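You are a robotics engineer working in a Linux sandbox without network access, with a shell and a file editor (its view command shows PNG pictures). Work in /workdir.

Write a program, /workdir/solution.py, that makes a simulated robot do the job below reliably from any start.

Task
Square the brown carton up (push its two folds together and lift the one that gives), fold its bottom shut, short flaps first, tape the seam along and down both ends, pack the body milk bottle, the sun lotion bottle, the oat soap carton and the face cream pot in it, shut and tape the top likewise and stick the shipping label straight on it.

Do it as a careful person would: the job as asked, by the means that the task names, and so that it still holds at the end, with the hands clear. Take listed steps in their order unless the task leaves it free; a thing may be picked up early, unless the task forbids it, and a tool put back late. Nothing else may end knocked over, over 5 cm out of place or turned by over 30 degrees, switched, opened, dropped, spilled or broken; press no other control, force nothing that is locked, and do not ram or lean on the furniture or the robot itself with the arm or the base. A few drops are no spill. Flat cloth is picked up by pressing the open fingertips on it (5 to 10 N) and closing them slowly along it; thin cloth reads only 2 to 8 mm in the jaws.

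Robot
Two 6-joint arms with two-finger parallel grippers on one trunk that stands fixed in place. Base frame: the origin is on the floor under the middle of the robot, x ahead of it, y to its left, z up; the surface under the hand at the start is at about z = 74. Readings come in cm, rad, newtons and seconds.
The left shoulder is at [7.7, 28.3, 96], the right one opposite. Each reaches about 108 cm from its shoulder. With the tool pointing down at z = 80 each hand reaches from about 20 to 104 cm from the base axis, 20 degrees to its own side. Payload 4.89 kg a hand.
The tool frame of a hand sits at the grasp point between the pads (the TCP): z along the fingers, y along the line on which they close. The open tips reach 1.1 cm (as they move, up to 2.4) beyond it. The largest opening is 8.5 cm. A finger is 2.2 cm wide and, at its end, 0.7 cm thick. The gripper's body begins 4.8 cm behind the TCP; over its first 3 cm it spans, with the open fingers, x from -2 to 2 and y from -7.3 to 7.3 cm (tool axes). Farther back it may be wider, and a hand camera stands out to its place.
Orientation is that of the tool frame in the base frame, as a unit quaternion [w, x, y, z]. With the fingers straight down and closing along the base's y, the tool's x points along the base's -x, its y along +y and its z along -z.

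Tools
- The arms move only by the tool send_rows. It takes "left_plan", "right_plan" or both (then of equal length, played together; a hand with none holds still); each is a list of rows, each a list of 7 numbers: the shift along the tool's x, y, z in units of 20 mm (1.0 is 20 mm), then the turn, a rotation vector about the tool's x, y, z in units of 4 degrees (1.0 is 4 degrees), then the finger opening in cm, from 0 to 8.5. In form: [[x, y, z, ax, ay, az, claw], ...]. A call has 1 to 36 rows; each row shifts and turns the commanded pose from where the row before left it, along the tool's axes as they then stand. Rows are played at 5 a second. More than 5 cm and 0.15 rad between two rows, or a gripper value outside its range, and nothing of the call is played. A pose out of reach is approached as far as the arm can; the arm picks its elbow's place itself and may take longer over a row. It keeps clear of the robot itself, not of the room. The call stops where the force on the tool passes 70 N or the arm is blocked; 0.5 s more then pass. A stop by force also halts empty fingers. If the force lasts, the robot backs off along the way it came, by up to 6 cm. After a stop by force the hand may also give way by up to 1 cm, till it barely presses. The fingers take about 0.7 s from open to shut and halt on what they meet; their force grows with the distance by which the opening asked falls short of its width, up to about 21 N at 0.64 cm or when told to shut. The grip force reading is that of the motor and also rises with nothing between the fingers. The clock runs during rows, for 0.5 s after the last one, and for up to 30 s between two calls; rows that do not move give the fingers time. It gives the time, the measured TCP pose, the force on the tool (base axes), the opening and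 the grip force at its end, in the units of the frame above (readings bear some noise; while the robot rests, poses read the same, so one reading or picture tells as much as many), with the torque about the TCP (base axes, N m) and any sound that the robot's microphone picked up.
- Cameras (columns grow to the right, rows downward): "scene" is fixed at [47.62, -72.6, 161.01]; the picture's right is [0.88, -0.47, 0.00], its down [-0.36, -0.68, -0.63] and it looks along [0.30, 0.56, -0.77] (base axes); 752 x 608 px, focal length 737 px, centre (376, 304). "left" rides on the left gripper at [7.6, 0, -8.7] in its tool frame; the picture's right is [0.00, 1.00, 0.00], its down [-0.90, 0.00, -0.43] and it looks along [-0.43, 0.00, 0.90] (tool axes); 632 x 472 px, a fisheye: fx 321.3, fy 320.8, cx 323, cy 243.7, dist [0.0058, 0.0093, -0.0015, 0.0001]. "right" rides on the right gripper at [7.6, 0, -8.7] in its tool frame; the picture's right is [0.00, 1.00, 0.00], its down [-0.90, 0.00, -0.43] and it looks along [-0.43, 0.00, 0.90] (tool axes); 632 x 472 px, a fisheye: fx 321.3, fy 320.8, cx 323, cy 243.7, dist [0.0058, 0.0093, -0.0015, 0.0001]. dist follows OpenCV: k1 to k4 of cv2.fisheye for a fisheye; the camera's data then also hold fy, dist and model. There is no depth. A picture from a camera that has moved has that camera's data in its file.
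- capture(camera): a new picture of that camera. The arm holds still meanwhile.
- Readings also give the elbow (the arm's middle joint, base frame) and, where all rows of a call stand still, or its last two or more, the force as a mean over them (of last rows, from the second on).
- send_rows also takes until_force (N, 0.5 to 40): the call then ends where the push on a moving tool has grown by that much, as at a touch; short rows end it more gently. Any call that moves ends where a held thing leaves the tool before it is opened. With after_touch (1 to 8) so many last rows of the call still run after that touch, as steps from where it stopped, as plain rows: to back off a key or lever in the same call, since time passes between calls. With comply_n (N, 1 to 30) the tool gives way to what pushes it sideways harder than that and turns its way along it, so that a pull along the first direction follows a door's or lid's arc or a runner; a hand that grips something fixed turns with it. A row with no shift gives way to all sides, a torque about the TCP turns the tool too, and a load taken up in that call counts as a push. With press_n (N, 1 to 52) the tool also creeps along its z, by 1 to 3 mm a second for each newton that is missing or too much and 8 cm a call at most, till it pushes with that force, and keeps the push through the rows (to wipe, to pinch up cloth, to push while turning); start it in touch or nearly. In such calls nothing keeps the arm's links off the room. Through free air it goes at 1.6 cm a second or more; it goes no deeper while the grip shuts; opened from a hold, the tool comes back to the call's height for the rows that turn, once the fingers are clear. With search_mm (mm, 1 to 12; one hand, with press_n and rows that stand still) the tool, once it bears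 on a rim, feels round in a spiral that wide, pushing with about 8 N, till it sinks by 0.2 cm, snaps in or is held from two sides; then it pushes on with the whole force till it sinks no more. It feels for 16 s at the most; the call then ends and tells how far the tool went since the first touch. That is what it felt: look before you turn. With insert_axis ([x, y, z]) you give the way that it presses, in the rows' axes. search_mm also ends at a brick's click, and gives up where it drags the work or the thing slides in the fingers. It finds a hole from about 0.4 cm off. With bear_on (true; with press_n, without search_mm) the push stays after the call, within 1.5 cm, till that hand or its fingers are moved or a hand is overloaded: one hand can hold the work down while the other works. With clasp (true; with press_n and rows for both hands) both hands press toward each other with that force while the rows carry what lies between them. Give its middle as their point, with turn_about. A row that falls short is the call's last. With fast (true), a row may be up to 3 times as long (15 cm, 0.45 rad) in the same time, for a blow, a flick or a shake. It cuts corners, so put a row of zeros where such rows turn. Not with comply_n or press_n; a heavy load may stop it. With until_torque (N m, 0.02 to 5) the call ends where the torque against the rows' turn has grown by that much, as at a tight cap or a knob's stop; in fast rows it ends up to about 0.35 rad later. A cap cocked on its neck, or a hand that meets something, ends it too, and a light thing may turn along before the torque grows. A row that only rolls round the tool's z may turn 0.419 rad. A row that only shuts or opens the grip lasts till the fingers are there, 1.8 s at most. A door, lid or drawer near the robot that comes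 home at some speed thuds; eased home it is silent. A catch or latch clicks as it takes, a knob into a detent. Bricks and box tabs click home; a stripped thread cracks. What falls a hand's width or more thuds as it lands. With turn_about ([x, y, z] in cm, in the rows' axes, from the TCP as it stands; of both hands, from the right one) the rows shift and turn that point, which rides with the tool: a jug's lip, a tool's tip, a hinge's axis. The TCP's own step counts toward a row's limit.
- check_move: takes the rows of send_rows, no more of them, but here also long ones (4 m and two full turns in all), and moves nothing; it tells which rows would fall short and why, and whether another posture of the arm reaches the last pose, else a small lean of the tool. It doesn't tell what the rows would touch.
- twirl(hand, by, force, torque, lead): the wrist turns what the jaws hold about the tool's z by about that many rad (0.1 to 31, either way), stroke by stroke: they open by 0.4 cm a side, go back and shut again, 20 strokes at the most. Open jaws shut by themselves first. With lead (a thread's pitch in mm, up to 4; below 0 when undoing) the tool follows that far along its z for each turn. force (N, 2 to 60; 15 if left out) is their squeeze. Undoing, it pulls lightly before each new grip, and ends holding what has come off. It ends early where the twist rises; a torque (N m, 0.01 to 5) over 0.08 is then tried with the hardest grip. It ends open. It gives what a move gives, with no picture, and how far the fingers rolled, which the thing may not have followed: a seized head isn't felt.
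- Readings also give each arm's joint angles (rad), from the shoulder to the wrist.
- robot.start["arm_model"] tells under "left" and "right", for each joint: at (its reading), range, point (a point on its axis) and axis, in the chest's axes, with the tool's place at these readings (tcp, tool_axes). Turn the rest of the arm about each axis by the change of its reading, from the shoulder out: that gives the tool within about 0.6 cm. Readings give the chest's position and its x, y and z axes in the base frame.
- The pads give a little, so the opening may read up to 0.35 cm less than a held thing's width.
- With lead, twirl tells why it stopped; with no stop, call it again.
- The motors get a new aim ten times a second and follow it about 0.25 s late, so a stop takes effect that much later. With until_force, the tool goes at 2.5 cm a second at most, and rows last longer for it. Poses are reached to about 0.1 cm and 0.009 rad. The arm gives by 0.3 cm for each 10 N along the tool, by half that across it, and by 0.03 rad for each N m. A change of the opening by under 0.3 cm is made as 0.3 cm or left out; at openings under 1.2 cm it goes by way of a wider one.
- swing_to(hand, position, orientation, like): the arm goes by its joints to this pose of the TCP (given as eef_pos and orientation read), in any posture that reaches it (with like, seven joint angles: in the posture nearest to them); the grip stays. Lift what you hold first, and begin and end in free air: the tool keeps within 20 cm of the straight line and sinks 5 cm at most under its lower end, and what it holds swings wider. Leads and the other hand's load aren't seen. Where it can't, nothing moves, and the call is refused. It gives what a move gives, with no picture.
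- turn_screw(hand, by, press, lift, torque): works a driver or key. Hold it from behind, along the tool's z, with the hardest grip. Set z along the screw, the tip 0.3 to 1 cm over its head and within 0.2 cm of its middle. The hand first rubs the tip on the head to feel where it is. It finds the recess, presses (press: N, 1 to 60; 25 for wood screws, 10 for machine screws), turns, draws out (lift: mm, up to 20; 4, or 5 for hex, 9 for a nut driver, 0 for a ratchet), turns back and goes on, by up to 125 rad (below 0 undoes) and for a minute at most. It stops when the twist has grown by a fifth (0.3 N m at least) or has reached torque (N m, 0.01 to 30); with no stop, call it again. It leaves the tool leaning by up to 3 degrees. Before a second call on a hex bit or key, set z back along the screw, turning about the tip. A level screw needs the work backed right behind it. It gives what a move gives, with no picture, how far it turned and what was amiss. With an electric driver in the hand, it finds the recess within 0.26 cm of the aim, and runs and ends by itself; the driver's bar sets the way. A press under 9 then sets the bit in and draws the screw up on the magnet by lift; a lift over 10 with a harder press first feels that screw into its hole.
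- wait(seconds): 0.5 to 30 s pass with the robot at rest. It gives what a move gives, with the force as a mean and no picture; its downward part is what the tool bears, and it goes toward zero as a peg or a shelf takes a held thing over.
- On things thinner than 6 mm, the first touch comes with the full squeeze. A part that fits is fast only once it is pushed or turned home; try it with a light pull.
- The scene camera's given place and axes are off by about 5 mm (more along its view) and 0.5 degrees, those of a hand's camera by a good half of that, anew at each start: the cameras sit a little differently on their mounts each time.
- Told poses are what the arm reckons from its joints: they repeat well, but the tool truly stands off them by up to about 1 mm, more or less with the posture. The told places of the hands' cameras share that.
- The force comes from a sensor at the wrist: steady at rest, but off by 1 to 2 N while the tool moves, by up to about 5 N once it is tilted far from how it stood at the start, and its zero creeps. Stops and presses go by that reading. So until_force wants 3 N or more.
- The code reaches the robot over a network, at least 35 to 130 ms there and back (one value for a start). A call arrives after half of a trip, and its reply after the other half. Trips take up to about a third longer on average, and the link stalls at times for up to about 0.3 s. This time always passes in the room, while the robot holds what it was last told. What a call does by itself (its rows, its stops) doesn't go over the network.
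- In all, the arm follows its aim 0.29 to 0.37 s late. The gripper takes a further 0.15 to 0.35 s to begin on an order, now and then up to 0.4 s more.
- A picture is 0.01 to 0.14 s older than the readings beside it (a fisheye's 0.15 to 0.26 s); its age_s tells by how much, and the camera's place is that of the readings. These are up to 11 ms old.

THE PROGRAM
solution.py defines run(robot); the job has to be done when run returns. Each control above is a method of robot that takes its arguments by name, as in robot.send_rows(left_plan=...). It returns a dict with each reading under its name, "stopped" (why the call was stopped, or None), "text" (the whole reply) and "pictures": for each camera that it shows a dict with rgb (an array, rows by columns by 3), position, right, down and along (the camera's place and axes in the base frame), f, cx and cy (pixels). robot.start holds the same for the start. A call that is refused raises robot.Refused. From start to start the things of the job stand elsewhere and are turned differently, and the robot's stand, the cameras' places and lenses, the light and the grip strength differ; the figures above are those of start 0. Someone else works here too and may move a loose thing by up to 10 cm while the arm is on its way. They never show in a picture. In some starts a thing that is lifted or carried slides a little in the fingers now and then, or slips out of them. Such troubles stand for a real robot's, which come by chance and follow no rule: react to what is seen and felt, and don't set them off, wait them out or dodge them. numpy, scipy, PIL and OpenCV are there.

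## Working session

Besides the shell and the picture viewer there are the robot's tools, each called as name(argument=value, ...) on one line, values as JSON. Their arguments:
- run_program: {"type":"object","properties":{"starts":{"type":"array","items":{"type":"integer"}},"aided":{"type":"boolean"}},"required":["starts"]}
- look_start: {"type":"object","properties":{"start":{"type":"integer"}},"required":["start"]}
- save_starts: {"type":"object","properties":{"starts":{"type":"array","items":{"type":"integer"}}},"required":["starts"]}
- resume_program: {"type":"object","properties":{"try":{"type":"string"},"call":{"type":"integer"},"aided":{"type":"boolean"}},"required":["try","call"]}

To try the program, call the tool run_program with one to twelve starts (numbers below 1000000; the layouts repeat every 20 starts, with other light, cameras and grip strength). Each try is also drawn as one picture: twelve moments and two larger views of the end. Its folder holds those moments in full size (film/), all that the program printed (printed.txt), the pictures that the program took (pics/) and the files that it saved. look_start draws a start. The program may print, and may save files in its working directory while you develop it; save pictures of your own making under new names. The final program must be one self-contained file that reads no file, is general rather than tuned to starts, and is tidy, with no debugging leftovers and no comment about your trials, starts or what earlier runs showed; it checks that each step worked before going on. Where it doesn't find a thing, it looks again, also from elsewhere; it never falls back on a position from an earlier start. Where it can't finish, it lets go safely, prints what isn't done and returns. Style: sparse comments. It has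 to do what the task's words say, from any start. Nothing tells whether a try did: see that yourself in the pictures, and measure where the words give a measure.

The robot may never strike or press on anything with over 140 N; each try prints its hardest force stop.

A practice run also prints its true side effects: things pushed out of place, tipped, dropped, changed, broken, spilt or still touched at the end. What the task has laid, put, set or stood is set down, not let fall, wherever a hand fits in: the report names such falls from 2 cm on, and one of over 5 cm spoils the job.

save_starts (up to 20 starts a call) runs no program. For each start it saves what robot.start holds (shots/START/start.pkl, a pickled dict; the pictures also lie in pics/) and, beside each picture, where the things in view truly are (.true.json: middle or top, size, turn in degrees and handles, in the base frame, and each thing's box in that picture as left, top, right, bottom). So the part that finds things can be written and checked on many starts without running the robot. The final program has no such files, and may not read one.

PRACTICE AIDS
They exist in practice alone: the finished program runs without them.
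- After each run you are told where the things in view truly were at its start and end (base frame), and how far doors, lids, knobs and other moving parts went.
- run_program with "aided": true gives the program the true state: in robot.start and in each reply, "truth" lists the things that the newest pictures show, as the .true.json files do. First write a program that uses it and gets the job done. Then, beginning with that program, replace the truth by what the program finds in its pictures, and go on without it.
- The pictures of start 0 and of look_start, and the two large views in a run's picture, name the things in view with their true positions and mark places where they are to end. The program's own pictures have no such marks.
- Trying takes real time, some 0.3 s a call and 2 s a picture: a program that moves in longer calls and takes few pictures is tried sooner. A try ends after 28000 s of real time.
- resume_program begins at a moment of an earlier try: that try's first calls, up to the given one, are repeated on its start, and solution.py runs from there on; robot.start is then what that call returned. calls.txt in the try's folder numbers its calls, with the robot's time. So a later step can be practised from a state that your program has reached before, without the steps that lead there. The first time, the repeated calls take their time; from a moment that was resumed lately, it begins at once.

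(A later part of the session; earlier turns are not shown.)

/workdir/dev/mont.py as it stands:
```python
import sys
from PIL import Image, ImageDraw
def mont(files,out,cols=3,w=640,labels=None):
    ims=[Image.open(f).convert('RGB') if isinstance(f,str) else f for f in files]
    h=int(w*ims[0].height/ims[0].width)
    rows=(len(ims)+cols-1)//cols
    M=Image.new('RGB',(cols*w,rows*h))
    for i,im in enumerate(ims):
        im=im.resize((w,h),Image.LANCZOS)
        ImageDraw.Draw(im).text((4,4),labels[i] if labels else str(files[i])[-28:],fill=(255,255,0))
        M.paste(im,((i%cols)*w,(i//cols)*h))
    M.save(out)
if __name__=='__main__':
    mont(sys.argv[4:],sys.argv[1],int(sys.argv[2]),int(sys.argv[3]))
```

View /workdir/runs/070_start270/film.png

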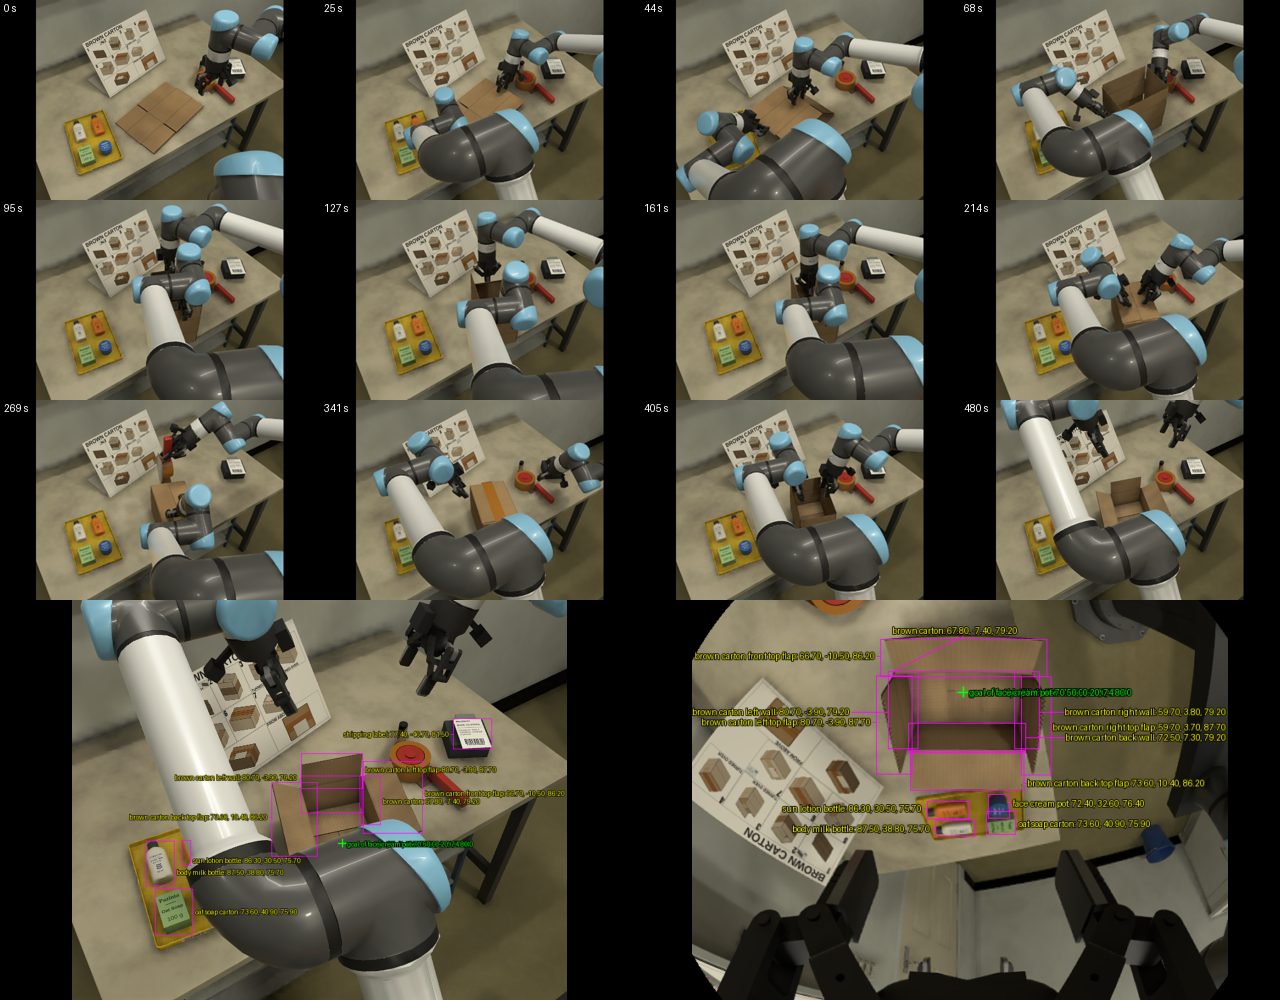

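```bash
cd /workdir && cat src/a_head.py src/b_see.py
```

```text
"""Sets up a flat carton, tapes its bottom, packs it, tapes its top and labels it.

Lengths are in cm and angles in degrees. A pose on the table is (x, y, yaw).
"""
import collections
import contextlib
import functools
import itertools
import math
import re

import cv2
import numpy as np
from scipy import ndimage, optimize, sparse
from scipy.sparse import csgraph
from scipy.spatial.transform import Rotation

X, Y, Z = np.eye(3)
HANDS = ("left", "right")
TABLE = 74.0
WIDE = 8.5


class Failed(Exception):
    """A step that cannot be finished."""


def expect(condition, complaint):
    if not condition:
        raise Failed(complaint)


def vec(*parts):
    return np.array(parts, float)


def norm(v):
    return float(np.linalg.norm(v))


def unit(v):
    return np.asarray(v, float) / norm(v)


def sind(angle):
    return math.sin(math.radians(angle))


def cosd(angle):
    return math.cos(math.radians(angle))


def wrap(angle, period=360.0):
    return (angle + period / 2) % period - period / 2


def heading(yaw):
    return vec(cosd(yaw), sind(yaw), 0)


def bearing(v):
    return math.degrees(math.atan2(v[1], v[0]))


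def spot(pose, height=0.0):
    return vec(pose[0], pose[1], TABLE + height)


def turn(axis, angle):
    x, y, z = unit(axis)
    K = np.array([[0, -z, y], [z, 0, -x], [-y, x, 0]])
    return np.eye(3) + sind(angle) * K + (1 - cosd(angle)) * K @ K


def placed(points, pose):
    """Points of a thing, measured from its spot on the table, in the base frame."""
    return np.asarray(points, float) @ turn(Z, pose[2]).T + spot(pose)


def frame(z, x):
    """Tool axes with the fingers along z and the camera's side toward x."""
    z = unit(z)
    y = unit(np.cross(z, x))
    return np.column_stack([np.cross(y, z), y, z])


# ---- Seeing: silhouettes of known shapes are fitted to the colours in the hand cameras' pictures.

COLOURS = {
    "table": [(0.0, 0.0), (0.02, -0.17)],
    "white": [(-0.04, 0.11), (-0.025, 0.07)],
    "card": [(0.16, -0.19), (0.25, -0.35)],
    "tape": [(0.39, -0.75)],
    "yellow": [(0.11, -0.65), (0.14, -0.95)],
    "green": [(-0.23, -0.2)],
    "blue": [(-0.4, 0.59), (-0.2, 0.4)],
    "orange": [(0.47, -0.52), (0.42, -0.25)],
    "red": [(0.9, 0.0), (0.55, 0.12)],
}


def likeness(tone, names):
    """From 1 where the colour is one of the named to -1 where it is another; 0 where it is too dark to tell."""
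    def distance(named):
        return np.min([np.hypot(tone[..., 1] - a, 0.6 * (tone[..., 2] - b)) for name, shades in COLOURS.items()
                       for a, b in shades if (name in names.split()) == named], axis=0)

    light, red, blue = np.moveaxis(tone, -1, 0)
    dark = np.clip((-0.75 + 0.35 * (blue > 0.05) - light) * 5, 0, 1) * (abs(red + 0.06) < 0.18) + (light < -2.0)
    return (np.tanh((distance(False) - distance(True)) * 20) * (1 - np.minimum(dark, 1))).astype(np.float32)


class View:
    """A hand camera's picture, as log brightness, redness and blueness against the table's colour."""

    def __init__(self, picture, shift=(0, 0, 0), white=None):
        self.lens = picture
        self.axes = np.column_stack([picture[k] for k in ("right", "down", "along")])
        self.eye = self.axes @ shift + picture["position"]
        r, g, b = np.log(cv2.GaussianBlur(picture["rgb"].astype(np.float32), (0, 0), 0.7) + 2).transpose(2, 0, 1)
        tone = np.dstack([g, r - g, b - g])
        if white is None:
            pale = tone[(g > np.percentile(g, 60)) & (abs(r - g - 0.07) < 0.2) & (abs(b - g + 0.22) < 0.25)]
            white = np.median(pale, axis=0)
            for _ in range(6):
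                white = np.median(pale[np.abs(pale - white)[:, 1:].max(axis=1) < 0.05], axis=0)
        self.white = white
        self.tone = tone - white

    def pixels(self, points):
        x, y, z = np.moveaxis((points - self.eye) @ self.axes, -1, 0)
        r = np.hypot(x, y) + 1e-9
        angle = np.arctan2(r, z)
        scale = angle * np.polyval([*self.lens["dist"][::-1], 1.0], angle ** 2) / r
        return np.stack([self.lens["cx"] + self.lens["f"] * x * scale,
                         self.lens["cy"] + self.lens["fy"] * y * scale], -1).astype(np.float32)

    def at(self, points):
        """Colours at a grid of points in space; black outside the picture."""
        return cv2.remap(self.tone, self.pixels(points), None, cv2.INTER_LINEAR, borderValue=(-4, 0, 0))


class Patch:
    """A square window round a point, facing the camera unless told otherwise, scored by colour."""

    def __init__(self, view, centre, half, colours, cells=180, facing=None, parts=slice(None)):
        self.eye, self.centre, self.half, self.fine, self.parts = view.eye, centre, half, cells / (2 * half), parts
        self.axes = frame(centre - view.eye if facing is None else -facing, view.axes[:, 0])
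        steps = np.arange(cells) / self.fine - half
        self.grid = centre + np.dstack(np.meshgrid(steps, steps)) @ self.axes[:, :2].T
        self.score = likeness(view.at(self.grid), colours)
        if facing is None:
            self.score[ndimage.binary_fill_holes(self.score > 0.3)] = 1  # covers print and glints

    def silhouette(self, solids):
        mask = np.zeros(self.score.shape, np.uint8)
        middle = (self.centre - self.eye) @ self.axes
        for points in solids[self.parts]:
            rays = (points - self.eye) @ self.axes
            flat = rays[:, :2] * middle[2] / np.maximum(rays[:, 2:], 1.0) - middle[:2] + self.half
            cv2.fillConvexPoly(mask, cv2.convexHull((flat * self.fine * 16).round().astype(np.int32)), 1, shift=4)
        return mask

    def blobs(self, size):
        """Middles of the matching blobs of about that width, the best first."""
        found = np.maximum(self.score, 0)
        near, round_it = (cv2.GaussianBlur(found, (0, 0), size * self.fine * k) for k in (0.3, 0.8))
        standing_out = near - 0.8 * round_it
        peaks = (standing_out == ndimage.maximum_filter(standing_out, int(size * self.fine))) & (standing_out > 0.1)
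        return self.grid[peaks][np.argsort(-standing_out[peaks])]


def best_of(value, start, steps):
    """The nearest maximum of a function."""
    x = np.array(start, float)
    for scale in (1.0, 0.4):
        x = optimize.minimize(lambda p: -value(p), x, method="Nelder-Mead", options=dict(
            initial_simplex=np.vstack([x, x + np.diag(steps) * scale]), xatol=0.02, fatol=1e9, maxfev=70 * len(x))).x
    return x


def fit(patches, solids, starts, steps, doubt=lambda values: 0.0):
    """Values for which the solids' silhouettes cover the colours best, and the share of them that agrees."""
    def value(values):
        shape = solids(values)
        return sum(cv2.sumElems(p.score * p.silhouette(shape))[0] / p.fine ** 2 for p in patches) - doubt(values)

    values = best_of(value, max(starts, key=value), steps)
    right = wrong = unseen = 0
    for patch in patches:
        inside = patch.silhouette(solids(values)) > 0
        ring = (ndimage.distance_transform_edt(~inside) < 0.2 * math.sqrt(inside.sum())) & ~inside
        right += (patch.score[inside] > 0.3).sum()
        wrong += (patch.score[inside] < -0.3).sum() + (patch.score[ring] > 0.3).sum()
        unseen += (abs(patch.score[inside]) <= 0.3).sum()
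    return values, right / max(right + wrong + 0.3 * unseen, 1)


def mount_error(view, earlier, position, axes):
    """How far a hand camera sits from its supposed place, by the outline of the open fingertips."""
    outline = [((1.1, 4.9, 0.88), (1.1, 4.3, 0.88), Z), ((1.0, 4.25, 0.88), (-1.0, 4.25, 0.88), -Y),
               ((-1.1, 4.25, 0.76), (-1.1, 4.25, -1.74), -Y)]
    sides = [np.vstack([(np.linspace(a, b, 12) + out * gap) * (1, s, 1) for a, b, out in outline for s in (1, -1)])
             @ axes.T + position for gap in (0.08, -0.08)]
    light = np.maximum(view.tone, earlier.tone)[..., 0]  # only the fingers are dark in both

    def contrast(shifts):
        outer, inner = (cv2.remap(light, view.pixels(side - shifts[:, None] @ view.axes.T), None, cv2.INTER_LINEAR)
                        for side in sides)
        return np.tanh(outer - inner).sum(axis=1)

    tried = block(*(np.linspace(-reach, reach, 25) for reach in (0.9, 0.9, 2.0)))
    return best_of(lambda shift: contrast(shift[None])[0], tried[contrast(tried).argmax()], (0.06, 0.06, 0.12))


def block(xs, ys, zs):
    return np.array(list(itertools.product(xs, ys, zs)), float)


def drum(radius, zs, x=0.0, y=0.0):
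    return np.array([(x + radius * cosd(a), y + radius * sind(a), z) for a in range(0, 360, 15) for z in zs])


def sheet(xs, ys, z):
    """A grid of points on a level rectangle."""
    return block(np.linspace(*xs, 12), np.linspace(*ys, 12), [z]).reshape(12, 12, 3)


# The dark marks tell a thing's two ends apart. A bottle's pose is that of its body, the gun's that of its hub.
Thing = collections.namedtuple("Thing", "looks solids width marks", defaults=[None])
BOTTLE = np.vstack([block((-4.3, 4.3), (-2.3, 2.3), (1.3, 2.1)), block((-4.5, 4.5), (-1.4, 1.4), (0.4, 3.0))])
CAP = sheet((5.0, 6.2), (-0.6, 0.6), 2.2)
SLOTS = np.vstack([sheet((-4.0, -3.0), (6 * side, 12 * side), 0.8) for side in (1, -1)])
THINGS = {
    "flat carton": Thing(["card"], [block((-18.5, 18.5), (-12.65, 12.65), (0, 0.8))], 25.3, SLOTS),
    "tray": Thing(["yellow green blue orange white"], [block((-14.5, 14.5), (-9.5, 9.5), (0, 1.8))], 19),
    "tape gun": Thing(["red"], [drum(3.7, [5.4]), block((-18.75, -6.3), (-3.55, -1.35), (1.3, 4.5))], 7.4),
    "label": Thing(["white"], [block((-5.7, 5.7), (-3.8, 3.8), [7.5])], 7.6, sheet((-4.6, -2.6), (-2, 2), 7.5)),
    "body milk bottle": Thing(["white table", "white"], [BOTTLE], 4.6, CAP),
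    "sun lotion bottle": Thing(["orange tape red"], [BOTTLE], 4.6, CAP),
    "oat soap carton": Thing(["green"], [block((-4, 4), (-2.75, 2.75), (0.4, 3.4))], 5.5),
    "face cream pot": Thing(["blue"], [drum(2.7, (3.2, 4.4))], 5.4),
}


def locate(views, name, centre, half, depth=math.inf):
    """Pose of a thing that lies round the centre, or None. Depth narrows the search along x."""
    thing = THINGS[name]
    height, reach = thing.solids[0][:, 2].max(), np.hypot(*np.vstack(thing.solids)[:, :2].T).max()
    best, best_share = None, 0.55
    for view, colours in itertools.product(views, thing.looks):
        seeds = Patch(view, spot(centre, height), half, colours, facing=Z).blobs(thing.width)
        for seed in seeds[abs(seeds[:, 0] - centre[0]) < depth][:4]:
            pose, share = fit([Patch(v, seed, 1.3 * reach + 2, colours) for v in views],
                              lambda pose: [placed(points, pose) for points in thing.solids],
                              [(seed[0], seed[1], yaw) for yaw in range(-180, 180, 10)],
                              (thing.width / 8, thing.width / 8, 6))
            if share > best_share:
                best, best_share = pose, share
    if best is not None and thing.marks is not None:
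        best = min((best, best + 180 * Z),
                   key=lambda pose: max(view.at(placed(thing.marks, pose))[..., 0].mean() for view in views))
    globals()["SHARE"] = best_share  # DEV
    return None if best is None else vec(best[0], best[1], wrap(best[2]))


def gun_axes(yaw, pitch, roll):
    return turn(Z, yaw) @ turn(Y, -pitch) @ turn(X, roll)


def locate_fallen_gun(views, centre, half, floors):
    """Place of the grip, yaw, pitch and roll of a tape gun that lies on any side, or None."""
    handle, tape = block((-9, 3.45), (-1.1, 1.1), (-1.6, 1.6)), drum(5.25, (-2.5, 2.5), 9.75, 2.45)
    hub, under = (drum(3.7, [z], 9.75, 2.45) for z in (2.5, -2.5))
    showing = {1: (handle, hub, tape), 0: (handle, handle, tape),
               -1: (handle, under[under[:, 1] > 3.7], tape[tape[:, 1] > 3.7])}

    def solids(values):
        axes = gun_axes(*values[3:])
        return [points @ axes.T + values[:3] for points in showing[round(axes[2, 2])]]

    found = [(None, 0.45)]
    for view, floor in itertools.product(views, floors):
        for seed in Patch(view, spot(centre, floor + 3), half, "red", facing=Z).blobs(4)[:2]:
            patches = [Patch(v, seed, 22, colours, 120, parts=slice(count))
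                       for v in views for count, colours in ((2, "red"), (3, "red tape orange"))]
            for rise, pitch, roll in ((0, 0, 0), (0, 0, 180), (1.3, 20, -90), (-0.8, 7, 90)):
                starts = [vec(*(seed + along * heading(yaw) + rise * Z), yaw, pitch, roll)
                          for along in (0, 3, 6) for yaw in range(-180, 180, 15)]
                found.append(fit(patches, solids, starts, (0.6, 0.6, 0.6, 5, 4, 6),
                                 lambda v: norm((v - starts[0]) * (0, 0, 1, 0, 0.15, 0.2)) ** 2))
    return max(found, key=lambda pair: pair[1])[0]


def table_edge(views):
    """How far ahead the table begins."""
    xs = np.arange(30.0, 70.0, 0.25)
    steps = 0.0
    for view in views:
        tone = view.at(block(xs, np.arange(-20.0, 21.0), [TABLE]).reshape(len(xs), -1, 3))
        floor = (abs(tone[..., 1] - 0.02) < 0.07) & (tone[..., 2] < -0.09) & (tone[..., 0] > -2.0)
        table = (abs(tone[..., 1]) < 0.07) & (tone[..., 2] > -0.09) & (tone[..., 0] > -0.7)
        steps = steps + np.cumsum((floor * 1.0 - table).mean(axis=1))
    return float(xs[np.argmax(steps)])


# The carton's own axes are x along its seam and z up. Its flaps' angles count from upright, inward.
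HALF_LENGTH, HALF_WIDTH, WALL, FLAP, CARD = 11.35, 7.85, 10.1, 7.6, 0.35
GUN_ROLL = (-10.55, 5.9)


def tube(shear):
    """The squared carton as it lies on its side."""
    height = 2 * CARD + math.sqrt(max(15 ** 2 - shear ** 2, 0))
    foot = block((-HALF_LENGTH, HALF_LENGTH), (-FLAP - WALL / 2, FLAP + WALL / 2), [0])
    return [np.vstack([foot - X * shear / 2, foot + vec(shear / 2, 0, height)])]


def on_end():
    return [block((-WALL / 2 - 0.2, WALL / 2 + FLAP), (-HALF_WIDTH, HALF_WIDTH), (0, 2 * HALF_LENGTH))]


def standing(rim, *angles):
    solids = [block((-HALF_LENGTH, HALF_LENGTH), (-HALF_WIDTH, HALF_WIDTH), (0, rim))]
    flaps = [(out, HALF_LENGTH, 7.1, rim - 0.3) for out in (X, -X)] + [(out, HALF_WIDTH, 11, rim) for out in (Y, -Y)]
    for (out, half, width, height), angle in zip(flaps, angles):
        hinge, along = out * (half - CARD / 2) + Z * height, (X + Y - abs(out)) * width
        tip = hinge + FLAP * (Z * cosd(angle) - out * sind(angle))
        solids.append(np.array([hinge + along, hinge - along, tip + along, tip - along]))
    return solids


def shows_tape(views, pose, top):
    """Whether views of the near and the far end show tape on both sides of the whole seam and on both end walls."""
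    def covered(x, y):
        points = placed(sheet((x, x + 7), (y, y + 0.4), top), pose)
        return max((likeness(view.at(points), "tape orange") > 0.3).mean() for view in views) > 0.7

    def has_leg(view, x):
        """On a shaded wall the tape is only a little redder than the card beside it."""
        left, middle, right = (view.at(placed(sheet((top - 3.2, top - 1.5), (y - 1, y + 1), x)[..., ::-1], pose))
                               for y in (-5, 0, 5))
        return np.median(middle[..., 1]) - np.median([left[..., 1], right[..., 1]]) > 0.04

    return (all(covered(x, y) for x in (-10.5, -3.5, 3.5) for y in (-0.9, 0.5))
            and all(map(has_leg, views, (HALF_LENGTH, -HALF_LENGTH))))
```

```bash
cd /workdir && cat src/e_job.py
```

```text
# ---- The job.

SEAM_BEARING = 160.0
HIGH_RIM, LOW_RIM = WALL + FLAP, WALL + 0.2
GUN_GRIP = vec(-20.3, 3.45, 0.0)
GUN_HANDLE = GUN_GRIP - vec(*GUN_ROLL, -2.9)
ROLLER_PUSH = 7.0
LABEL_ACROSS = -3.0
RIGHT_SHOULDER, RIGHT_REACH_CENTRE = vec(7.7, -28.3, 0), vec(7.7, -41.5, 0)
LOOKOUTS = ((0, 22), (-10, 38), (4, 13))
# Width, height of the fingertips over the thing's foot, and where in the carton that foot goes.
GOODS = {
    "body milk bottle": (4.6, 0.7, (3.6, -1.2, 0.5)),
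    "sun lotion bottle": (4.6, 0.7, (-3.6, -1.2, 0.5)),
    "oat soap carton": (5.5, 0.7, (0.0, -2.15, 0.4)),
    "face cream pot": (5.4, 1.5, (0.0, -2.15, 3.4)),
}


def clasping(centre, across, half, sweep):
    """Both hands with their fingertips on opposite walls, swung about the line between them."""
    return [tips_at(centre + out * half, turn(across, sweep) @ leaning(out, 30), 5.0, x=-1.1)
            for out in (across, -across)]


def gun_in_hand(sag):
    """Tool axes in the gun's axes: from the handle to the roller, toward the roll, and along the roller."""
    return turn(Y, -30 - sag) @ down()


class Job:
    """The steps of the job. Each begins with a look, so that it can be tried again, and ends with a check.

    The standing carton has its middle at c, its seam along d (toward the robot) and n across it (to the left).
    """

    def __init__(self, robot):
        self.arms = Arms(robot)
        self.seen, self.taken_from = {}, {}
        self.edge = self.far = self.place = self.pose = self.last_look = self.gun_home = None
        self.rim, self.flaps = HIGH_RIM, np.zeros(4)

    def steps(self):
        def shutting(end):
            return [(f"fold the {end}'s short flaps", self.fold_short_flaps),
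                    (f"fold the {end}'s long flaps", self.fold_long_flaps),
                    (f"tape the {end}", self.tape), ("put the tape gun back", self.fetch_gun)]

        return [("find the things", self.survey), ("square the carton up", self.square),
                ("stand it bottom up", self.stand_up), ("turn it to the hands", self.turn_round), *shutting("bottom"),
                ("tip the carton on its end", self.tip_on_end), ("set it upright", self.set_upright),
                ("spread the top flaps", self.spread),
                *((f"pack the {name}", functools.partial(self.pack, name)) for name in GOODS), *shutting("top"),
                ("lay the label on", self.lay_label), ("press the label down", self.press_label),
                ("take the hands away", self.overview)]

    def attempt(self, step):
        for tries_left in reversed(range(5)):
            try:
                return step()
            except (Failed, self.arms.robot.Refused) as trouble:
                self.let_go()
                if not tries_left:
                    raise Failed(trouble) from trouble
                print(f"Trying again: {trouble}")

    def let_go(self):
        """Frees and lifts both hands, and puts back what they hold."""
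        arms = self.arms
        for hand in HANDS:
            with contextlib.suppress(Failed, arms.robot.Refused):
                position, axes, gap = arms.aim[hand]
                if hand not in arms.holding:
                    arms.grip(hand, min(WIDE, float(arms.read(hand, "finger_gap")) + 1.5))
                    position = position - 2 * axes[:, 2]
                arms.one(hand, (position, None, None),
                         (vec(*position[:2], max(position[2] + 8 * (hand in arms.holding), TABLE + 32)), None, None))
        for hand in list(arms.holding):
            with contextlib.suppress(Failed, arms.robot.Refused):
                self.put_back(hand)

    def put_back(self, hand):
        pose = self.taken_from[hand]
        self.arms.travel(self.rim + 13, **{hand: shifted(pose, 5 * Z)})
        self.arms.one(hand, shifted(pose, -0.2 * Z), step=0.5, until_force=8)
        self.arms.release(hand, pose[2])
        self.arms.one(hand, shifted(pose, 10 * Z))

    # Looking

    def overview(self, ahead=0.0, aside=22.0):
        x = max(self.edge, 42) + 26 + ahead
        self.arms.travel(34, **{hand: (vec(min(x, 72), y, TABLE + 44), leaning(-X, max(x - 72, 0) - 8), WIDE)
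                                for hand, y in zip(HANDS, (aside, -aside))})
        return self.arms.look(*HANDS)

    def search(self, *names):
        """Looks for things from high over the table, from one place after another."""
        missing = list(names)
        for lookout in LOOKOUTS:
            views = self.overview(*lookout)
            for name in list(missing):
                middle, half = (self.seen["tray"][1] - 12, 35) if name in GOODS else (0, 70)
                pose = locate(views, name, vec(self.edge + 21, middle), half, depth=23)
                if pose is not None:
                    self.seen[name] = pose
                    missing.remove(name)
            if not missing:
                return
        raise Failed(f"I can't find the {missing[0]}")

    def find(self, name, hand, axes, offset=(0, 0, 0)):
        """Looks at a thing from above its last known place; searches the table if it has gone from there."""
        for _ in range(2):
            self.arms.travel(self.rim + 13, **{hand: (placed(offset, self.seen[name]) + 27 * Z, axes, WIDE)})
            pose = locate(self.arms.look(hand), name, self.seen[name], 17)
            if pose is not None:
                self.seen[name] = pose
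                return pose
            self.search(name)
        raise Failed(f"I can't see the {name} from above")

    def axes(self):
        d = heading(self.pose[2])
        return spot(self.pose), d, np.cross(d, Z)

    def see_carton(self, shape, form=(), spread=(), top=25.0):
        """Fits the carton's pose and form to pictures from both sides, unless the arms have just done so."""
        form, spread = np.array(form, float), np.array(spread, float)
        if self.arms.state is self.last_look:
            return form
        for higher in (0, 8):
            c, d, n = self.axes()
            across = max(d, n, key=lambda v: v[1])
            self.arms.travel(top + 8, **{hand: (c + 11 * out + (top + 19 + higher) * Z, leaning(out, 22), WIDE)
                                         for hand, out in zip(HANDS, (across, -across))})
            views = self.arms.look(*HANDS)
            patches = [Patch(view, c + top / 2 * Z, 28, "card tape", 240) for view in views]
            starts = [np.append(self.pose + way, form)
                      for way in itertools.product(range(-9, 10, 3), range(-9, 10, 3), (-16, 0, 16))]
            for _ in range(2):
                values, share = fit(patches, lambda v: [placed(points, v) for points in shape(*v[3:])], starts,
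                                    np.append((1, 1, 4), spread / 2),
                                    lambda v: 2 * np.log1p(((v[3:] - form) / spread) ** 2).sum())
                starts = [values + np.append((0, 0, 0), spread * way)
                          for way in itertools.product((0, -3, 3), repeat=len(form))]
            if share > 0.8:
                self.pose, self.last_look = values[:3], self.arms.state
                return values[3:]
        raise Failed("the carton doesn't stand as it should")

    def see_flaps(self):
        top = self.rim + FLAP * max(cosd(angle) for angle in self.flaps)
        self.flaps = self.see_carton(functools.partial(standing, self.rim), self.flaps, [12] * 4, top)
        return self.axes()

    def survey(self):
        self.edge = table_edge(self.arms.first_view.values())
        self.arms.calibrate(self.overview())
        self.search("flat carton", "tray", "tape gun", "label")
        corners = placed(THINGS["flat carton"].solids[0], self.seen["flat carton"])
        self.far = max(self.edge + 42, corners[:, 0].max() + 1)

    # Setting the carton up

    def slide(self, route):
        """Presses two fingertips on the flat carton and takes it along the route."""
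        middle = (route[0][2] + route[-1][2]) / 2
        way = heading(90 - middle)
        way = way / max(abs(way[0]) / 16, abs(way[1]) / 10.2)

        def hands(pose, height):
            return [tips_at(placed(side * way, pose) + height * Z, down(pose[2] - middle), 0.0) for side in (1, -1)]

        self.arms.travel(12, **dict(zip(HANDS, hands(route[0], 4))))
        self.arms.both(hands(route[0], 0), step=0.8)
        expect(all(self.arms.force(hand)[2] > 5 for hand in HANDS), "a fingertip missed the carton")
        self.arms.both(*(hands(pose, 0) for pose in route[2:-1:2] + route[-1:]), step=0.7)
        self.arms.both(hands(route[-1], 4), step=1.0)

    def make_room(self):
        for _ in range(8):
            route = slide_route(self.seen["flat carton"], room_round(kit(self.seen), self.far), self.edge)
            if not route:
                return
            self.slide(list(itertools.takewhile(lambda pose: abs(pose[2] - route[0][2]) < 47, route)))
            self.search("flat carton", "tray", "tape gun")
        raise Failed("the flat carton won't slide to where the hands fit")

    def square(self):
        """The left hand pushes one fold along the table while the right hand lifts the other."""
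        arms = self.arms
        self.search("flat carton", "tray", "tape gun")
        self.make_room()
        flat = self.seen["flat carton"]
        aligned = turn(Z, flat[2] + 90)

        def hands(angle, squeeze=0.0, press=0.0):
            fold = 18.5 - 11 * (1 - cosd(min(angle, 90))) + 0.12 * max(0, angle - 108)
            lean = np.clip((angle - 50) * 0.75, 4, 44)
            height = 0.12 + 2.2 * sind(lean)
            face = (CARD - (max(height, CARD * (1 + cosd(angle))) - CARD) * cosd(angle)) / sind(angle)
            left = tips_at(vec(0, fold + face - squeeze, height), leaning(Y, lean), 5.0, x=-1.1)
            right = tips_at(vec(0, fold - 22 - 15 * cosd(angle) + squeeze, 0.25 + 15 * sind(angle) - press),
                            turn(X, np.interp(angle, [20, 100], [22, 6])) @ down(), 5.0, y=-2.5)
            return [(spot(flat) + aligned @ position, aligned @ axes, gap) for position, axes, gap in (left, right)]

        beside = hands(2, -1.0)
        arms.travel(14, **{hand: shifted(pose, 6 * Z) for hand, pose in zip(HANDS, beside)})
        expect(arms.both(beside, step=0.5, until_force=12), "there is no room beside the folds")
        arms.both(hands(2, 1.2), step=0.5)
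        expect(all(norm(arms.force(hand)[:2]) > 15 for hand in HANDS), "the folds aren't between the hands")
        arms.both(hands(5, 1.2), hands(10, 1.1), step=0.4)
        arms.both(hands(15, 0.9), hands(20, 0.6), hands(35, 0.3), step=0.7)
        if not arms.both(*(hands(angle, 0.2, 0.1) for angle in range(40, 71, 10)), step=0.5, until_force=22):
            arms.both(hands(40), hands(20), hands(2), beside, step=1.0)
            raise Failed("the carton doesn't open")
        arms.both(*(hands(angle, 0.1, 0.2) for angle in (80, 90, 100)), hands(108, 0, 0.3), step=1.0)

        # Bent past square, the card springs back to square.
        position, axes, _ = hands(108)[0]
        out = aligned @ Y
        arms.one("left", (position - 6 * axes[:, 2] + 2 * out, None, None), (position + 14 * (out + Z), None, None))
        arms.one("right", *(hands(angle, 0, 0.15)[1] for angle in (114, 120, 126, 131, 135)), step=0.8)
        arms.wait(3)
        arms.one("right", *(hands(angle, 0, -0.3)[1] for angle in range(130, 79, -10)), hands(80, -1, -4)[1], step=1.2)
        self.pose = vec(*(spot(flat) + out)[:2], bearing(out))
        expect(abs(self.see_carton(tube, [0], [4], 16)[0]) < 4, "the carton sprang back")

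    def tip(self, start, across, end, across_end, half, sweep, height):
        """Clasps the carton at a point, lifts that to the height, turns it a quarter over and sets it down."""
        arms = self.arms
        beside = clasping(start, across, half + 2.5, sweep)
        arms.travel(29, **{hand: shifted(pose, 3 * Z) for hand, pose in zip(HANDS, beside)})
        arms.both(beside)
        free = [arms.force(hand) for hand in HANDS]
        arms.both(clasping(start, across, half - 0.45, sweep), step=0.6)
        if min(norm(arms.force(hand) - tare) for hand, tare in zip(HANDS, free)) < 7:
            arms.both(beside)
            raise Failed("the carton isn't between the hands")
        arms.both(*(clasping(vec(*(start + (end - start) * t)[:2], TABLE + height),
                             unit(across + (across_end - across) * t), half - 0.45, sweep + 90 * t)
                    for t in np.linspace(0, 1, 7)), clasping(end + Z, across_end, half - 0.45, sweep + 90), step=1.4)
        arms.both(clasping(end, across_end, half - 0.45, sweep + 90), step=0.5)
        arms.both(clasping(end, across_end, half + 2.5, sweep + 90), step=0.8)
        arms.both(clasping(end + 6 * Z, across_end, half + 5, sweep + 70),
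                  clasping(vec(*end[:2], TABLE + 28), across_end, half + 5, 0))

    def stand_up(self):
        room = room_round(kit(self.seen))
        x = max(59, self.edge + 12)
        self.place = vec(x, max(range(-15, 26), key=lambda y: min(room(x, y), 17.5) - 0.1 * abs(y)))
        self.see_carton(tube, [0], [4], 16)
        c, d, _ = self.axes()
        self.tip(c + HALF_WIDTH * Z, d, spot(self.place, FLAP + WALL / 2), Y, HALF_LENGTH, -45, 16.7)
        self.pose = vec(*self.place, 90)
        self.see_flaps()

    def turn_round(self):
        """Takes the standing carton by its short flaps and turns its seam to where both arms reach well."""
        def hands(pose, height, gap):
            return [(placed(vec(side * 11.2, 0, height), pose), down(pose[2] - 90), gap) for side in (1, -1)]

        goal, held = vec(*self.place, SEAM_BEARING), self.rim + 5.8
        for _ in range(4):
            self.see_flaps()
            if abs(goal[2] - self.pose[2]) < 7 and norm((goal - self.pose)[:2]) < 2.5:
                return
            self.arms.travel(held + 8, **dict(zip(HANDS, hands(self.pose, held + 6, 5.0))))
            expect(self.arms.both(hands(self.pose, held, 5.0), step=0.5, until_force=8), "a flap is in the way")
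            self.arms.both(hands(self.pose, held, 0.0), hands(self.pose, held, 0.0))
            self.arms.both(*(hands(pose, held + 1, 0.0) for pose in np.linspace(self.pose, goal, 8)),
                           hands(goal, held, 0.0), step=1.2)
            self.arms.both(hands(goal, held, 5.0), hands(goal, held, 5.0))
            self.arms.both(hands(goal, held + 8, 5.0))
            self.pose = goal.copy()
        raise Failed("the carton won't turn")

    def tip_on_end(self):
        c, _, n = self.see_flaps()
        goal = vec(*self.place, SEAM_BEARING) + 2 * X
        self.tip(c + (FLAP + WALL / 2) * Z, n, spot(goal, HALF_LENGTH), heading(goal[2] - 90), HALF_WIDTH, -60, 17.7)
        self.pose = goal
        self.see_carton(on_end, top=2 * HALF_LENGTH)

    def set_upright(self):
        self.see_carton(on_end, top=2 * HALF_LENGTH)
        c, d, n = self.axes()
        goal = vec(*self.place, SEAM_BEARING) + 2 * X
< truncated lines 292-480 >
...   self.lay_gun_right(gun, side)
        raise Failed("the tape gun won't lie as it should")

    def gun_at(self, along, height, tilt, held):
        """The right hand's pose for a place of the roller over the seam; held is the gun's sag and length."""
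        c, d, _ = self.axes()
        a, b = -d * sind(tilt) - Z * cosd(tilt), -d * cosd(tilt) + Z * sind(tilt)
        gun = np.column_stack([a, b, np.cross(a, b)])
        return (c + d * along + (self.rim + CARD / 2 + height) * Z + gun @ vec(-held[1], GUN_GRIP[1], -0.15),
                gun @ gun_in_hand(held[0]), 0.0)

    def see_roller(self, held):
        """Measures how the gun sits in the fingers, from the left camera's view of its roller."""
        view = self.arms.look("left")[0]
        position, axes = self.arms.measured("right")

        def roller(values):
            points = np.vstack([drum(1.3, (-2.4, 2.4)), block([-3], [1.25], (-2.4, 2.4))])
            return [(points - vec(-values[1], GUN_GRIP[1], -0.15)) @ gun_in_hand(values[0]) @ axes.T + position]

        patch = Patch(view, roller(held)[0].mean(axis=0), 9, "tape orange")
        patch.score = ndimage.grey_closing(patch.score, 15)  # bridges the glint on the tape
        held, share = fit([patch], roller, [held + (sag, slide) for sag in range(-12, 13, 2) for slide in range(-2, 3)],
                          (1.0, 0.4), lambda values: (values[1] + GUN_GRIP[0]) ** 2)
        expect(share > 0.35 and abs(held[0] - 7) < 14, "the tape gun has turned in the fingers")
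        return held

    def lay_tape(self):
        """Rolls the tape up the far wall, along the seam and down the near wall, where it tears off."""
        arms = self.arms
        _, d, n = self.axes()
        held, leg = vec(8.0, 20.3), 6.0 if self.rim > LOW_RIM else 4.5
        arms.one("right", self.gun_at(-15.5, 9, 0, held))
        for _ in range(3):
            arms.one("right", self.gun_at(-14.5, 2.0, 0, held), step=1.5)
            before, held = held, self.see_roller(held)
            if abs(held - before) @ (0.36, 1) < 0.6:
                break

        def roll(*places, step, shift=(0.0, 0.0)):
            poses = [self.gun_at(along + shift[0], up + shift[1], tilt, held) for along, up, tilt in places]
            arms.one("right", *poses, step=step)

        def bear(place, way, stiffness):
            """Shifts the roller that way (along, up) till it presses as it should."""
            shift = 0.0
            for _ in range(4):
                roll(place, step=0.4, shift=vec(*way) * shift)
                arms.wait()
                push = (free - arms.force("right")) @ (d * way[0] + Z * way[1])
                if -1.3 < push - ROLLER_PUSH < 2.8:
                    break
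                shift = np.clip(shift + (ROLLER_PUSH - push) / stiffness, -1.5, 1.5)
            expect(push > 4, "the roller doesn't bear on the carton")
            return vec(*way) * shift

        roll((-14.5, -leg, 0), step=1.5)
        arms.wait()
        free = arms.force("right")
        shift = bear((-10.9, -leg, 0), (1, 0), 5)
        roll((-10.9, -leg / 2, 5), (-10.9, -0.3, 12), step=0.6, shift=shift)
        roll((-11.2, 0.7, 15), (-11.2, 1.1, 15), (-10.5, 1.1, 15), step=0.3, shift=shift / 2)
        shift = bear((-9.5, 0.9, 15), (0, -1), 20)
        roll((-4, 0.9, 20), step=0.8, shift=shift)

        # The tape now holds the flaps; the left hand makes way and pins the carton from the side.
        lifted = shifted(arms.aim["left"], 4 * Z)
        arms.one("left", lifted, shifted(lifted, 12 * n), self.pressing(n, -1, 13, 5, 5.0),
                 self.pressing(n, -1, 6, 2.5, 5.0))
        arms.one("left", self.pressing(n, -1, 6, -0.9, 5.0), step=0.6)
        roll((4, 0.8, 35), (10.5, 0.5, 55), step=0.9, shift=shift)
        roll((12.5, 0.5, 58), (13.2, 0, 60), (13.6, -1.5, 60), step=0.6, shift=shift)
        arms.wait()
        free = arms.force("right")
        shift = bear((11.8, -1.5, 60), (-1, 0), 14)
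        roll((11.8, -leg, 60), step=0.6, shift=shift)
        roll((14.5, -leg, 60), (16, 2 - leg, 55), (16, 8, 30), step=1.5)
        arms.both([shifted(arms.aim["left"], 8 * Z + 6 * n), shifted(arms.aim["right"], 12 * X - 22 * Y)])

    def is_taped(self):
        c, d, _ = self.see_flaps()
        top = self.rim + CARD / 2
        self.arms.travel(top + 14, left=(c + 11 * d + (top + 14) * Z, leaning(d, 25), WIDE),
                         right=(c - 11 * d + (top + 14) * Z, leaning(heading(self.pose[2] + 145), 25), WIDE))
        return shows_tape(self.arms.look(*HANDS), self.pose, top)

    def tape(self):
        arms = self.arms
        with contextlib.suppress(Failed):
            if self.flaps.min() > 85 and self.is_taped():
                return
        self.fetch_gun()
        _, d, _ = self.see_flaps()
        self.gun_home = self.seen["tape gun"]
        self.find("tape gun", "right", down(self.gun_home[2]), (-6, 0, 0))
        arms.travel(self.rim + 13, left=self.pressing(d, 8, 0, 6.5, WIDE))
        arms.one("left", self.pressing(d, 8, 0, 2, 8.0), self.pressing(d, 8, 0, 0, 7.0),
                 self.pressing(d, 8, 0, -0.8, 7.0), step=0.8)
        expect(7 < arms.force("left")[2] < 35, "the flaps don't lie flat under the fingers")
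        self.take_gun()
        self.lay_tape()
        self.flaps = np.full(4, 90.0)
        self.put_back("right")
        self.gun_home = None
        expect(self.is_taped(), "the tape doesn't cover the seam and both ends")

    # Packing

    def drag_clear(self, name, grip):
        """Draws a thing by its top away from its neighbours and from the tray's rim."""
        arms, pose, half = self.arms, self.seen[name], GOODS[name][0] / 2
        arms.one("left", shifted(grip, 22 * Z))
        views = arms.look("left")
        others = {other: locate(views, other, pose, 18) for other in GOODS if other != name}
        corners = placed(block((-14.3, 14.3), (-9.3, 9.3), [0]), self.seen["tray"])
        room = room_round([placed(THINGS[other].solids[0], at) for other, at in others.items() if at is not None]
                          + [corners[[a, b]] for a, b in ((0, 1), (1, 3), (3, 2), (2, 0))])
        needed = np.vstack([outline((-1.5, 1.5), (-half - 2.2, half + 2.2)) @ grip[1].T + grip[0],
                            placed(THINGS[name].solids[0] * 0.9, pose)])
        shift = max((reach * heading(yaw) for reach in (1.5, 3, 4.5, 6) for yaw in range(0, 360, 15)),
                    key=lambda way: min(room(*(needed + way)[:, :2].T).min(), 1.5) - 0.1 * norm(way))
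        arms.drag("left", spot(pose, 2.5), grip[1], shift, 7)
        self.seen[name] = pose + shift

    def grip_on(self, name, floor=0.4):
        """Fingers open round a thing, with the camera on the side away from the carton."""
        pose, (width, height, _) = self.seen[name], GOODS[name]
        way = self.axes()[2] if "pot" in name else heading(115 + wrap(pose[2] - 115, 180))
        middle = placed(X, pose) - 0.6 * way if "bottle" in name else spot(pose)
        return opened(tips_at(middle + (floor + height) * Z, leaning(way, 0), width), width + 1.8)

    def lift(self, name, grip):
        self.taken_from["left"] = grip
        self.arms.grasp("left", GOODS[name][0])
        self.arms.one("left", shifted(grip, 3 * Z), step=1.0)

    def take(self, name):
        arms, axes, clear = self.arms, leaning(self.axes()[2], 0), (5.2 - GOODS[name][1]) * Z
        self.seen.setdefault(name, self.seen["tray"])
        self.find(name, "left", axes)
        for _ in range(4):
            arms.travel(self.rim + 10 if arms.aim["left"][0][2] > TABLE + 15 else 12,
                        left=opened(shifted(self.grip_on(name), clear), WIDE))
            before, pose = self.seen[name], locate(arms.look("left"), name, self.seen[name], 14)
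            self.seen[name] = self.find(name, "left", axes) if pose is None else pose
            if pose is not None and norm((pose - before)[:2]) < 1.5:
                break
        grip = self.grip_on(name)
        arms.one("left", *[shifted(grip, clear)] * 3)
        if not arms.one("left", grip, step=0.5, until_force=6):
            self.drag_clear(name, grip)
            raise Failed(f"there was no room beside the {name}")
        self.lift(name, grip)

    def take_again(self, name):
        """Picks up a thing that fell into the carton, if the hand fits round it."""
        grip = self.grip_on(name, GOODS[name][2][2])
        self.arms.travel(22, left=shifted(grip, 18 * Z))
        with contextlib.suppress(Failed):
            if self.arms.one("left", grip, step=0.5, until_force=6):
                self.lift(name, grip)
                return True
        self.let_go()
        print(f"The {name} stays as it lies in the carton.")
        return False

    def part_bottles(self):
        """Opens the fingers between the bottles, which makes a bed for the soap."""
        arms = self.arms
        c, d, n = self.axes()
        middle = np.mean([(spot(self.seen[name]) - c) @ d for name in GOODS if "bottle" in name])
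        between = tips_at(c + np.clip(middle, -1.5, 1.5) * d - 1.8 * n + 2.1 * Z, leaning(n, 0), 0.0)
        arms.travel(self.rim + 13, left=shifted(between, 4 * Z))
        arms.one("left", between, step=0.5, until_force=10)
        if arms.measured("left")[0][2] < between[0][2] + 0.9:
            between = tips_at(c - 1.8 * n + 2.1 * Z, leaning(n, 0), 0.0)
            arms.one("left", *(opened(shifted(between, -0.02 * gap ** 2 * Z), gap)
                               for gap in (2, 4, 6, 7, 8, WIDE, WIDE)))
            arms.grip("left", 6.0)
        arms.one("left", shifted(arms.aim["left"], 20 * Z))

    def is_packed(self, name):
        arms = self.arms
        c, _, n = self.axes()
        arms.travel(22, left=(c - 2 * n + 22 * Z, leaning(n, 0), WIDE))
        pose = locate(arms.look("left"), name, c, 11)
        if pose is None or any(abs(turn(Z, -self.pose[2]) @ (spot(pose) - c)) > (HALF_LENGTH, HALF_WIDTH, 1)):
            return False
        self.seen[name] = pose
        return True

    def pack(self, name):
        arms = self.arms
        c, d, n = self.see_flaps()
        width, height, (along, across, floor) = GOODS[name]
        if name not in self.seen or not self.is_packed(name):
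            if name == "oat soap carton":
                self.part_bottles()
            self.take(name)
        elif not self.take_again(name):
            return
        goal = tips_at(c + d * along + n * across + (floor + height) * Z, leaning(n, 0), width)
        arms.travel(self.rim + 13, left=shifted(goal, (self.rim + 1.5 - floor) * Z))
        arms.check_hold("left")
        if arms.one("left", shifted(goal, 1.2 * Z), step=0.5, until_force=8):
            arms.one("left", shifted(goal, -0.8 * Z), step=0.25, until_force=4)
        expect(arms.measured("left")[0][2] - goal[0][2] + floor < 4.8, f"the {name} doesn't go in")
        arms.release("left", width + 1.2)
        arms.one("left", (c - 2 * n + 22 * Z, None, None), step=2.0)
        expect(self.is_packed(name), f"I don't see the {name} in the carton")

    # Labelling

    def take_label(self):
        """Pinches the corner that stands out over the feeder, from the right side, and peels the label off."""
        arms = self.arms
        label = self.find("label", "right", down())
        along, inward = heading(label[2]), heading(label[2] + 90)
        axes = frame(inward * cosd(26) - Z * sind(26), -along)

        def corner(depth, height, gap):
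            return opened(tips_at(placed((-4.7, depth - 3.8, 7.5 + height), label), axes, 0.0), gap)

        arms.travel(20, right=corner(-3, 1, 3.0))
        expect(arms.one("right", corner(1.8, 0, 3.0), step=0.5, until_force=6), "the label's corner isn't free")
        arms.one("right", corner(1.8, 0.6, 3.0), corner(1.8, 0.6, 0.0), corner(1.8, 0.6, 0.0))
        arms.one("right", corner(1.8, 5, 0.0), corner(0, 10, 0.0), step=0.5)

    def lay_label(self):
        arms = self.arms
        c, d, n = self.see_flaps()
        top = self.rim + CARD / 2
        arms.travel(top + 14, left=self.pressing(n, 0, 2, 10, WIDE))
        self.take_label()

        # The label droops from the pinch. Its far edge comes down beyond the seam, in which it could catch.
        aim = c + LABEL_ACROSS * n + top * Z
        axes, pinch = frame(n * cosd(20) - Z * sind(20), d), aim + 4.7 * d + (3.8 - 5.8 * cosd(20)) * n

        def holding(back, height, gap=0.0):
            return opened(tips_at(pinch - back * n + height * Z, axes, 0.0), gap)

        def hanging(values):
            paper = block(np.linspace(-10.4, 1, 5), (-2.0, 5.8), [0])
            paper[:, 2] = -0.015 * paper[:, 0] ** 2
            plane = np.array([d, n * cosd(28) - Z * sind(28), Z * cosd(28) + n * sind(28)])
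            return [pinch + 1.5 * n + 4.5 * Z + (paper @ turn(Z, values[2]).T + vec(*values[:2], 0)) @ plane]

        arms.travel(top + 12, right=holding(-1.5, 4.5))
        values, share = fit([Patch(arms.look("left")[0], aim + 3 * Z, 12, "white")], hanging,
                            list(itertools.product((-1, 0, 1), (-1, 0, 1), range(-20, 21, 5))), (0.4, 0.4, 3))
        expect(share > 0.55, "the label isn't in the fingers")
        axes, pinch = turn(Z, values[2]) @ axes, pinch - d * values[0] - n * values[1]
        arms.one("right", holding(-1.5, 4.5), holding(0, 1.7), step=0.5)
        arms.one("left", self.pressing(n, 0, -0.5, 4, 6.0), self.pressing(n, 0, -1.3, 2, 6.0))
        arms.one("left", self.pressing(n, 0, -1.3, -0.5, 6.0), step=0.4)
        arms.grip("right", 1.0)
        arms.one("right", holding(5, 1.7, 1.0), step=0.5)
        arms.one("right", holding(12, 8, 1.0))

    def press_label(self):
        arms = self.arms
        c, _, n = self.axes()
        top = self.rim + CARD / 2
        for across, gap in itertools.product((-0.7, -3.0, -5.4), (8.0, 2.6)):
            above = self.pressing(n, 0, across, 1.5, gap, 8)
            arms.one("left", shifted(arms.aim["left"], 2 * Z), above, above, above, step=1.0)
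            arms.one("left", shifted(above, -2 * Z), step=0.4)
        arms.one("left", shifted(arms.aim["left"], 3 * Z), self.pressing(n, 0, 2, 10, WIDE))
        aim = c + LABEL_ACROSS * n + top * Z
        stuck, share = fit([Patch(arms.look("left")[0], aim, 12, "white")],
                           lambda pose: [placed(block((-5.7, 5.7), (-3.8, 3.8), [top]), pose)],
                           [(aim[0], aim[1], self.pose[2])], (0.5, 0.5, 3))
        expect(share > 0.75 and abs(stuck[2] - self.pose[2]) < 5, "it doesn't lie flat and straight")


def run(robot):
    job = Job(robot)
    steps = job.steps()
    for done, (name, step) in enumerate(steps):
        try:
            job.attempt(step)
        except Failed as trouble:
            print(f"Could not {name}: {trouble}.")
            if step != job.fetch_gun:
                print(f"Not done: {'; '.join(name for name, _ in steps[done:])}.")
                return
    print("The carton is packed, taped and labelled.")
```

```bash
cd /workdir && cat dev/off.py; ls runs/070_start270 runs/070_start270/pics | head -70 | tr '\n' ' '; cd runs/070_start270/pics; python3 ../../../dev/mont.py /workdir/view/m.png 4 420 $(ls *.png | tail -20 | head -8)
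```

```text
import sys,glob,json,cv2,pickle,os
for f in sorted(glob.glob('/workdir/src/*.py')): exec(compile(open(f).read(),f,'exec'))
np.set_printoptions(precision=2, suppress=True, linewidth=200)
def pic(f):
    j=json.load(open(f[:-4]+'.json')); j['rgb']=cv2.imread(f)[...,::-1].copy(); return j
def viewer(run):
    M={}; Wh={}
    for hand in HANDS:
        fs=sorted(glob.glob(run+'/pics/*_%s.png'%hand))
        v0=View(pic(fs[0])); v=View(pic(fs[1]),(0,0,0),v0.white)
        R=np.array([[0,1,0],[-.9,0,-.43],[-.43,0,.9]]).T; R=R/np.linalg.norm(R,axis=0)
        a=v.axes@R.T; p=v.eye-a@vec(7.6,0,-8.7)
        M[hand]=mount_error(v,v0,p,a); Wh[hand]=v0.white
    def V(n):
        f=glob.glob(run+'/pics/%03d_*.png'%n)[0]; h=f[:-4].split('_')[-1]
        return View(pic(f),M[h],Wh[h])
    return V
def draw(v,solids,col=(0,0,255),im=None):
    im=v.lens['rgb'][...,::-1].copy() if im is None else im
    for s in solids: cv2.polylines(im,[cv2.convexHull(v.pixels(s).round().astype(np.int32))],True,col)
    return im
def gun_solids(g):
    return [p@gun_axes(*g[3:]).T+g[:3] for p in (block((-9, 3.45), (-1.1, 1.1), (-1.6, 1.6)),drum(3.7,[2.5],9.75,2.45),drum(5.25, (-2.5, 2.5), 9.75, 2.45))]
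runs/070_start270: calls.txt film film.png pics printed.txt solution.py  runs/070_start270/pics: 000_left.json 000_left.png 000_right.json 000_right.png 000_scene.json 000_scene.png 004_left.json 004_left.png 005_right.json 005_right.png 008_left.json 008_left.png 009_right.json 009_right.png 013_left.json 013_left.png 014_right.json 014_right.png 035_left.json 035_left.png 036_right.json 036_right.png 050_left.json 050_left.png 051_right.json 051_right.png 064_left.json 064_left.png 065_right.json 065_right.png 090_left.json 090_left.png 091_right.json 091_right.png 111_left.json 111_left.png 112_right.json 112_right.png 115_right.json 115_right.png 122_right.json 122_right.png 131_left.json 131_left.png 178_left.json 178_left.png 179_right.json 179_right.png 182_left.json 182_left.png 183_right.json 183_right.png 186_left.json 186_left.png 187_right.json 187_right.png 198_left.json 198_left.png 199_right.json 199_right.png 210_left.json 
```

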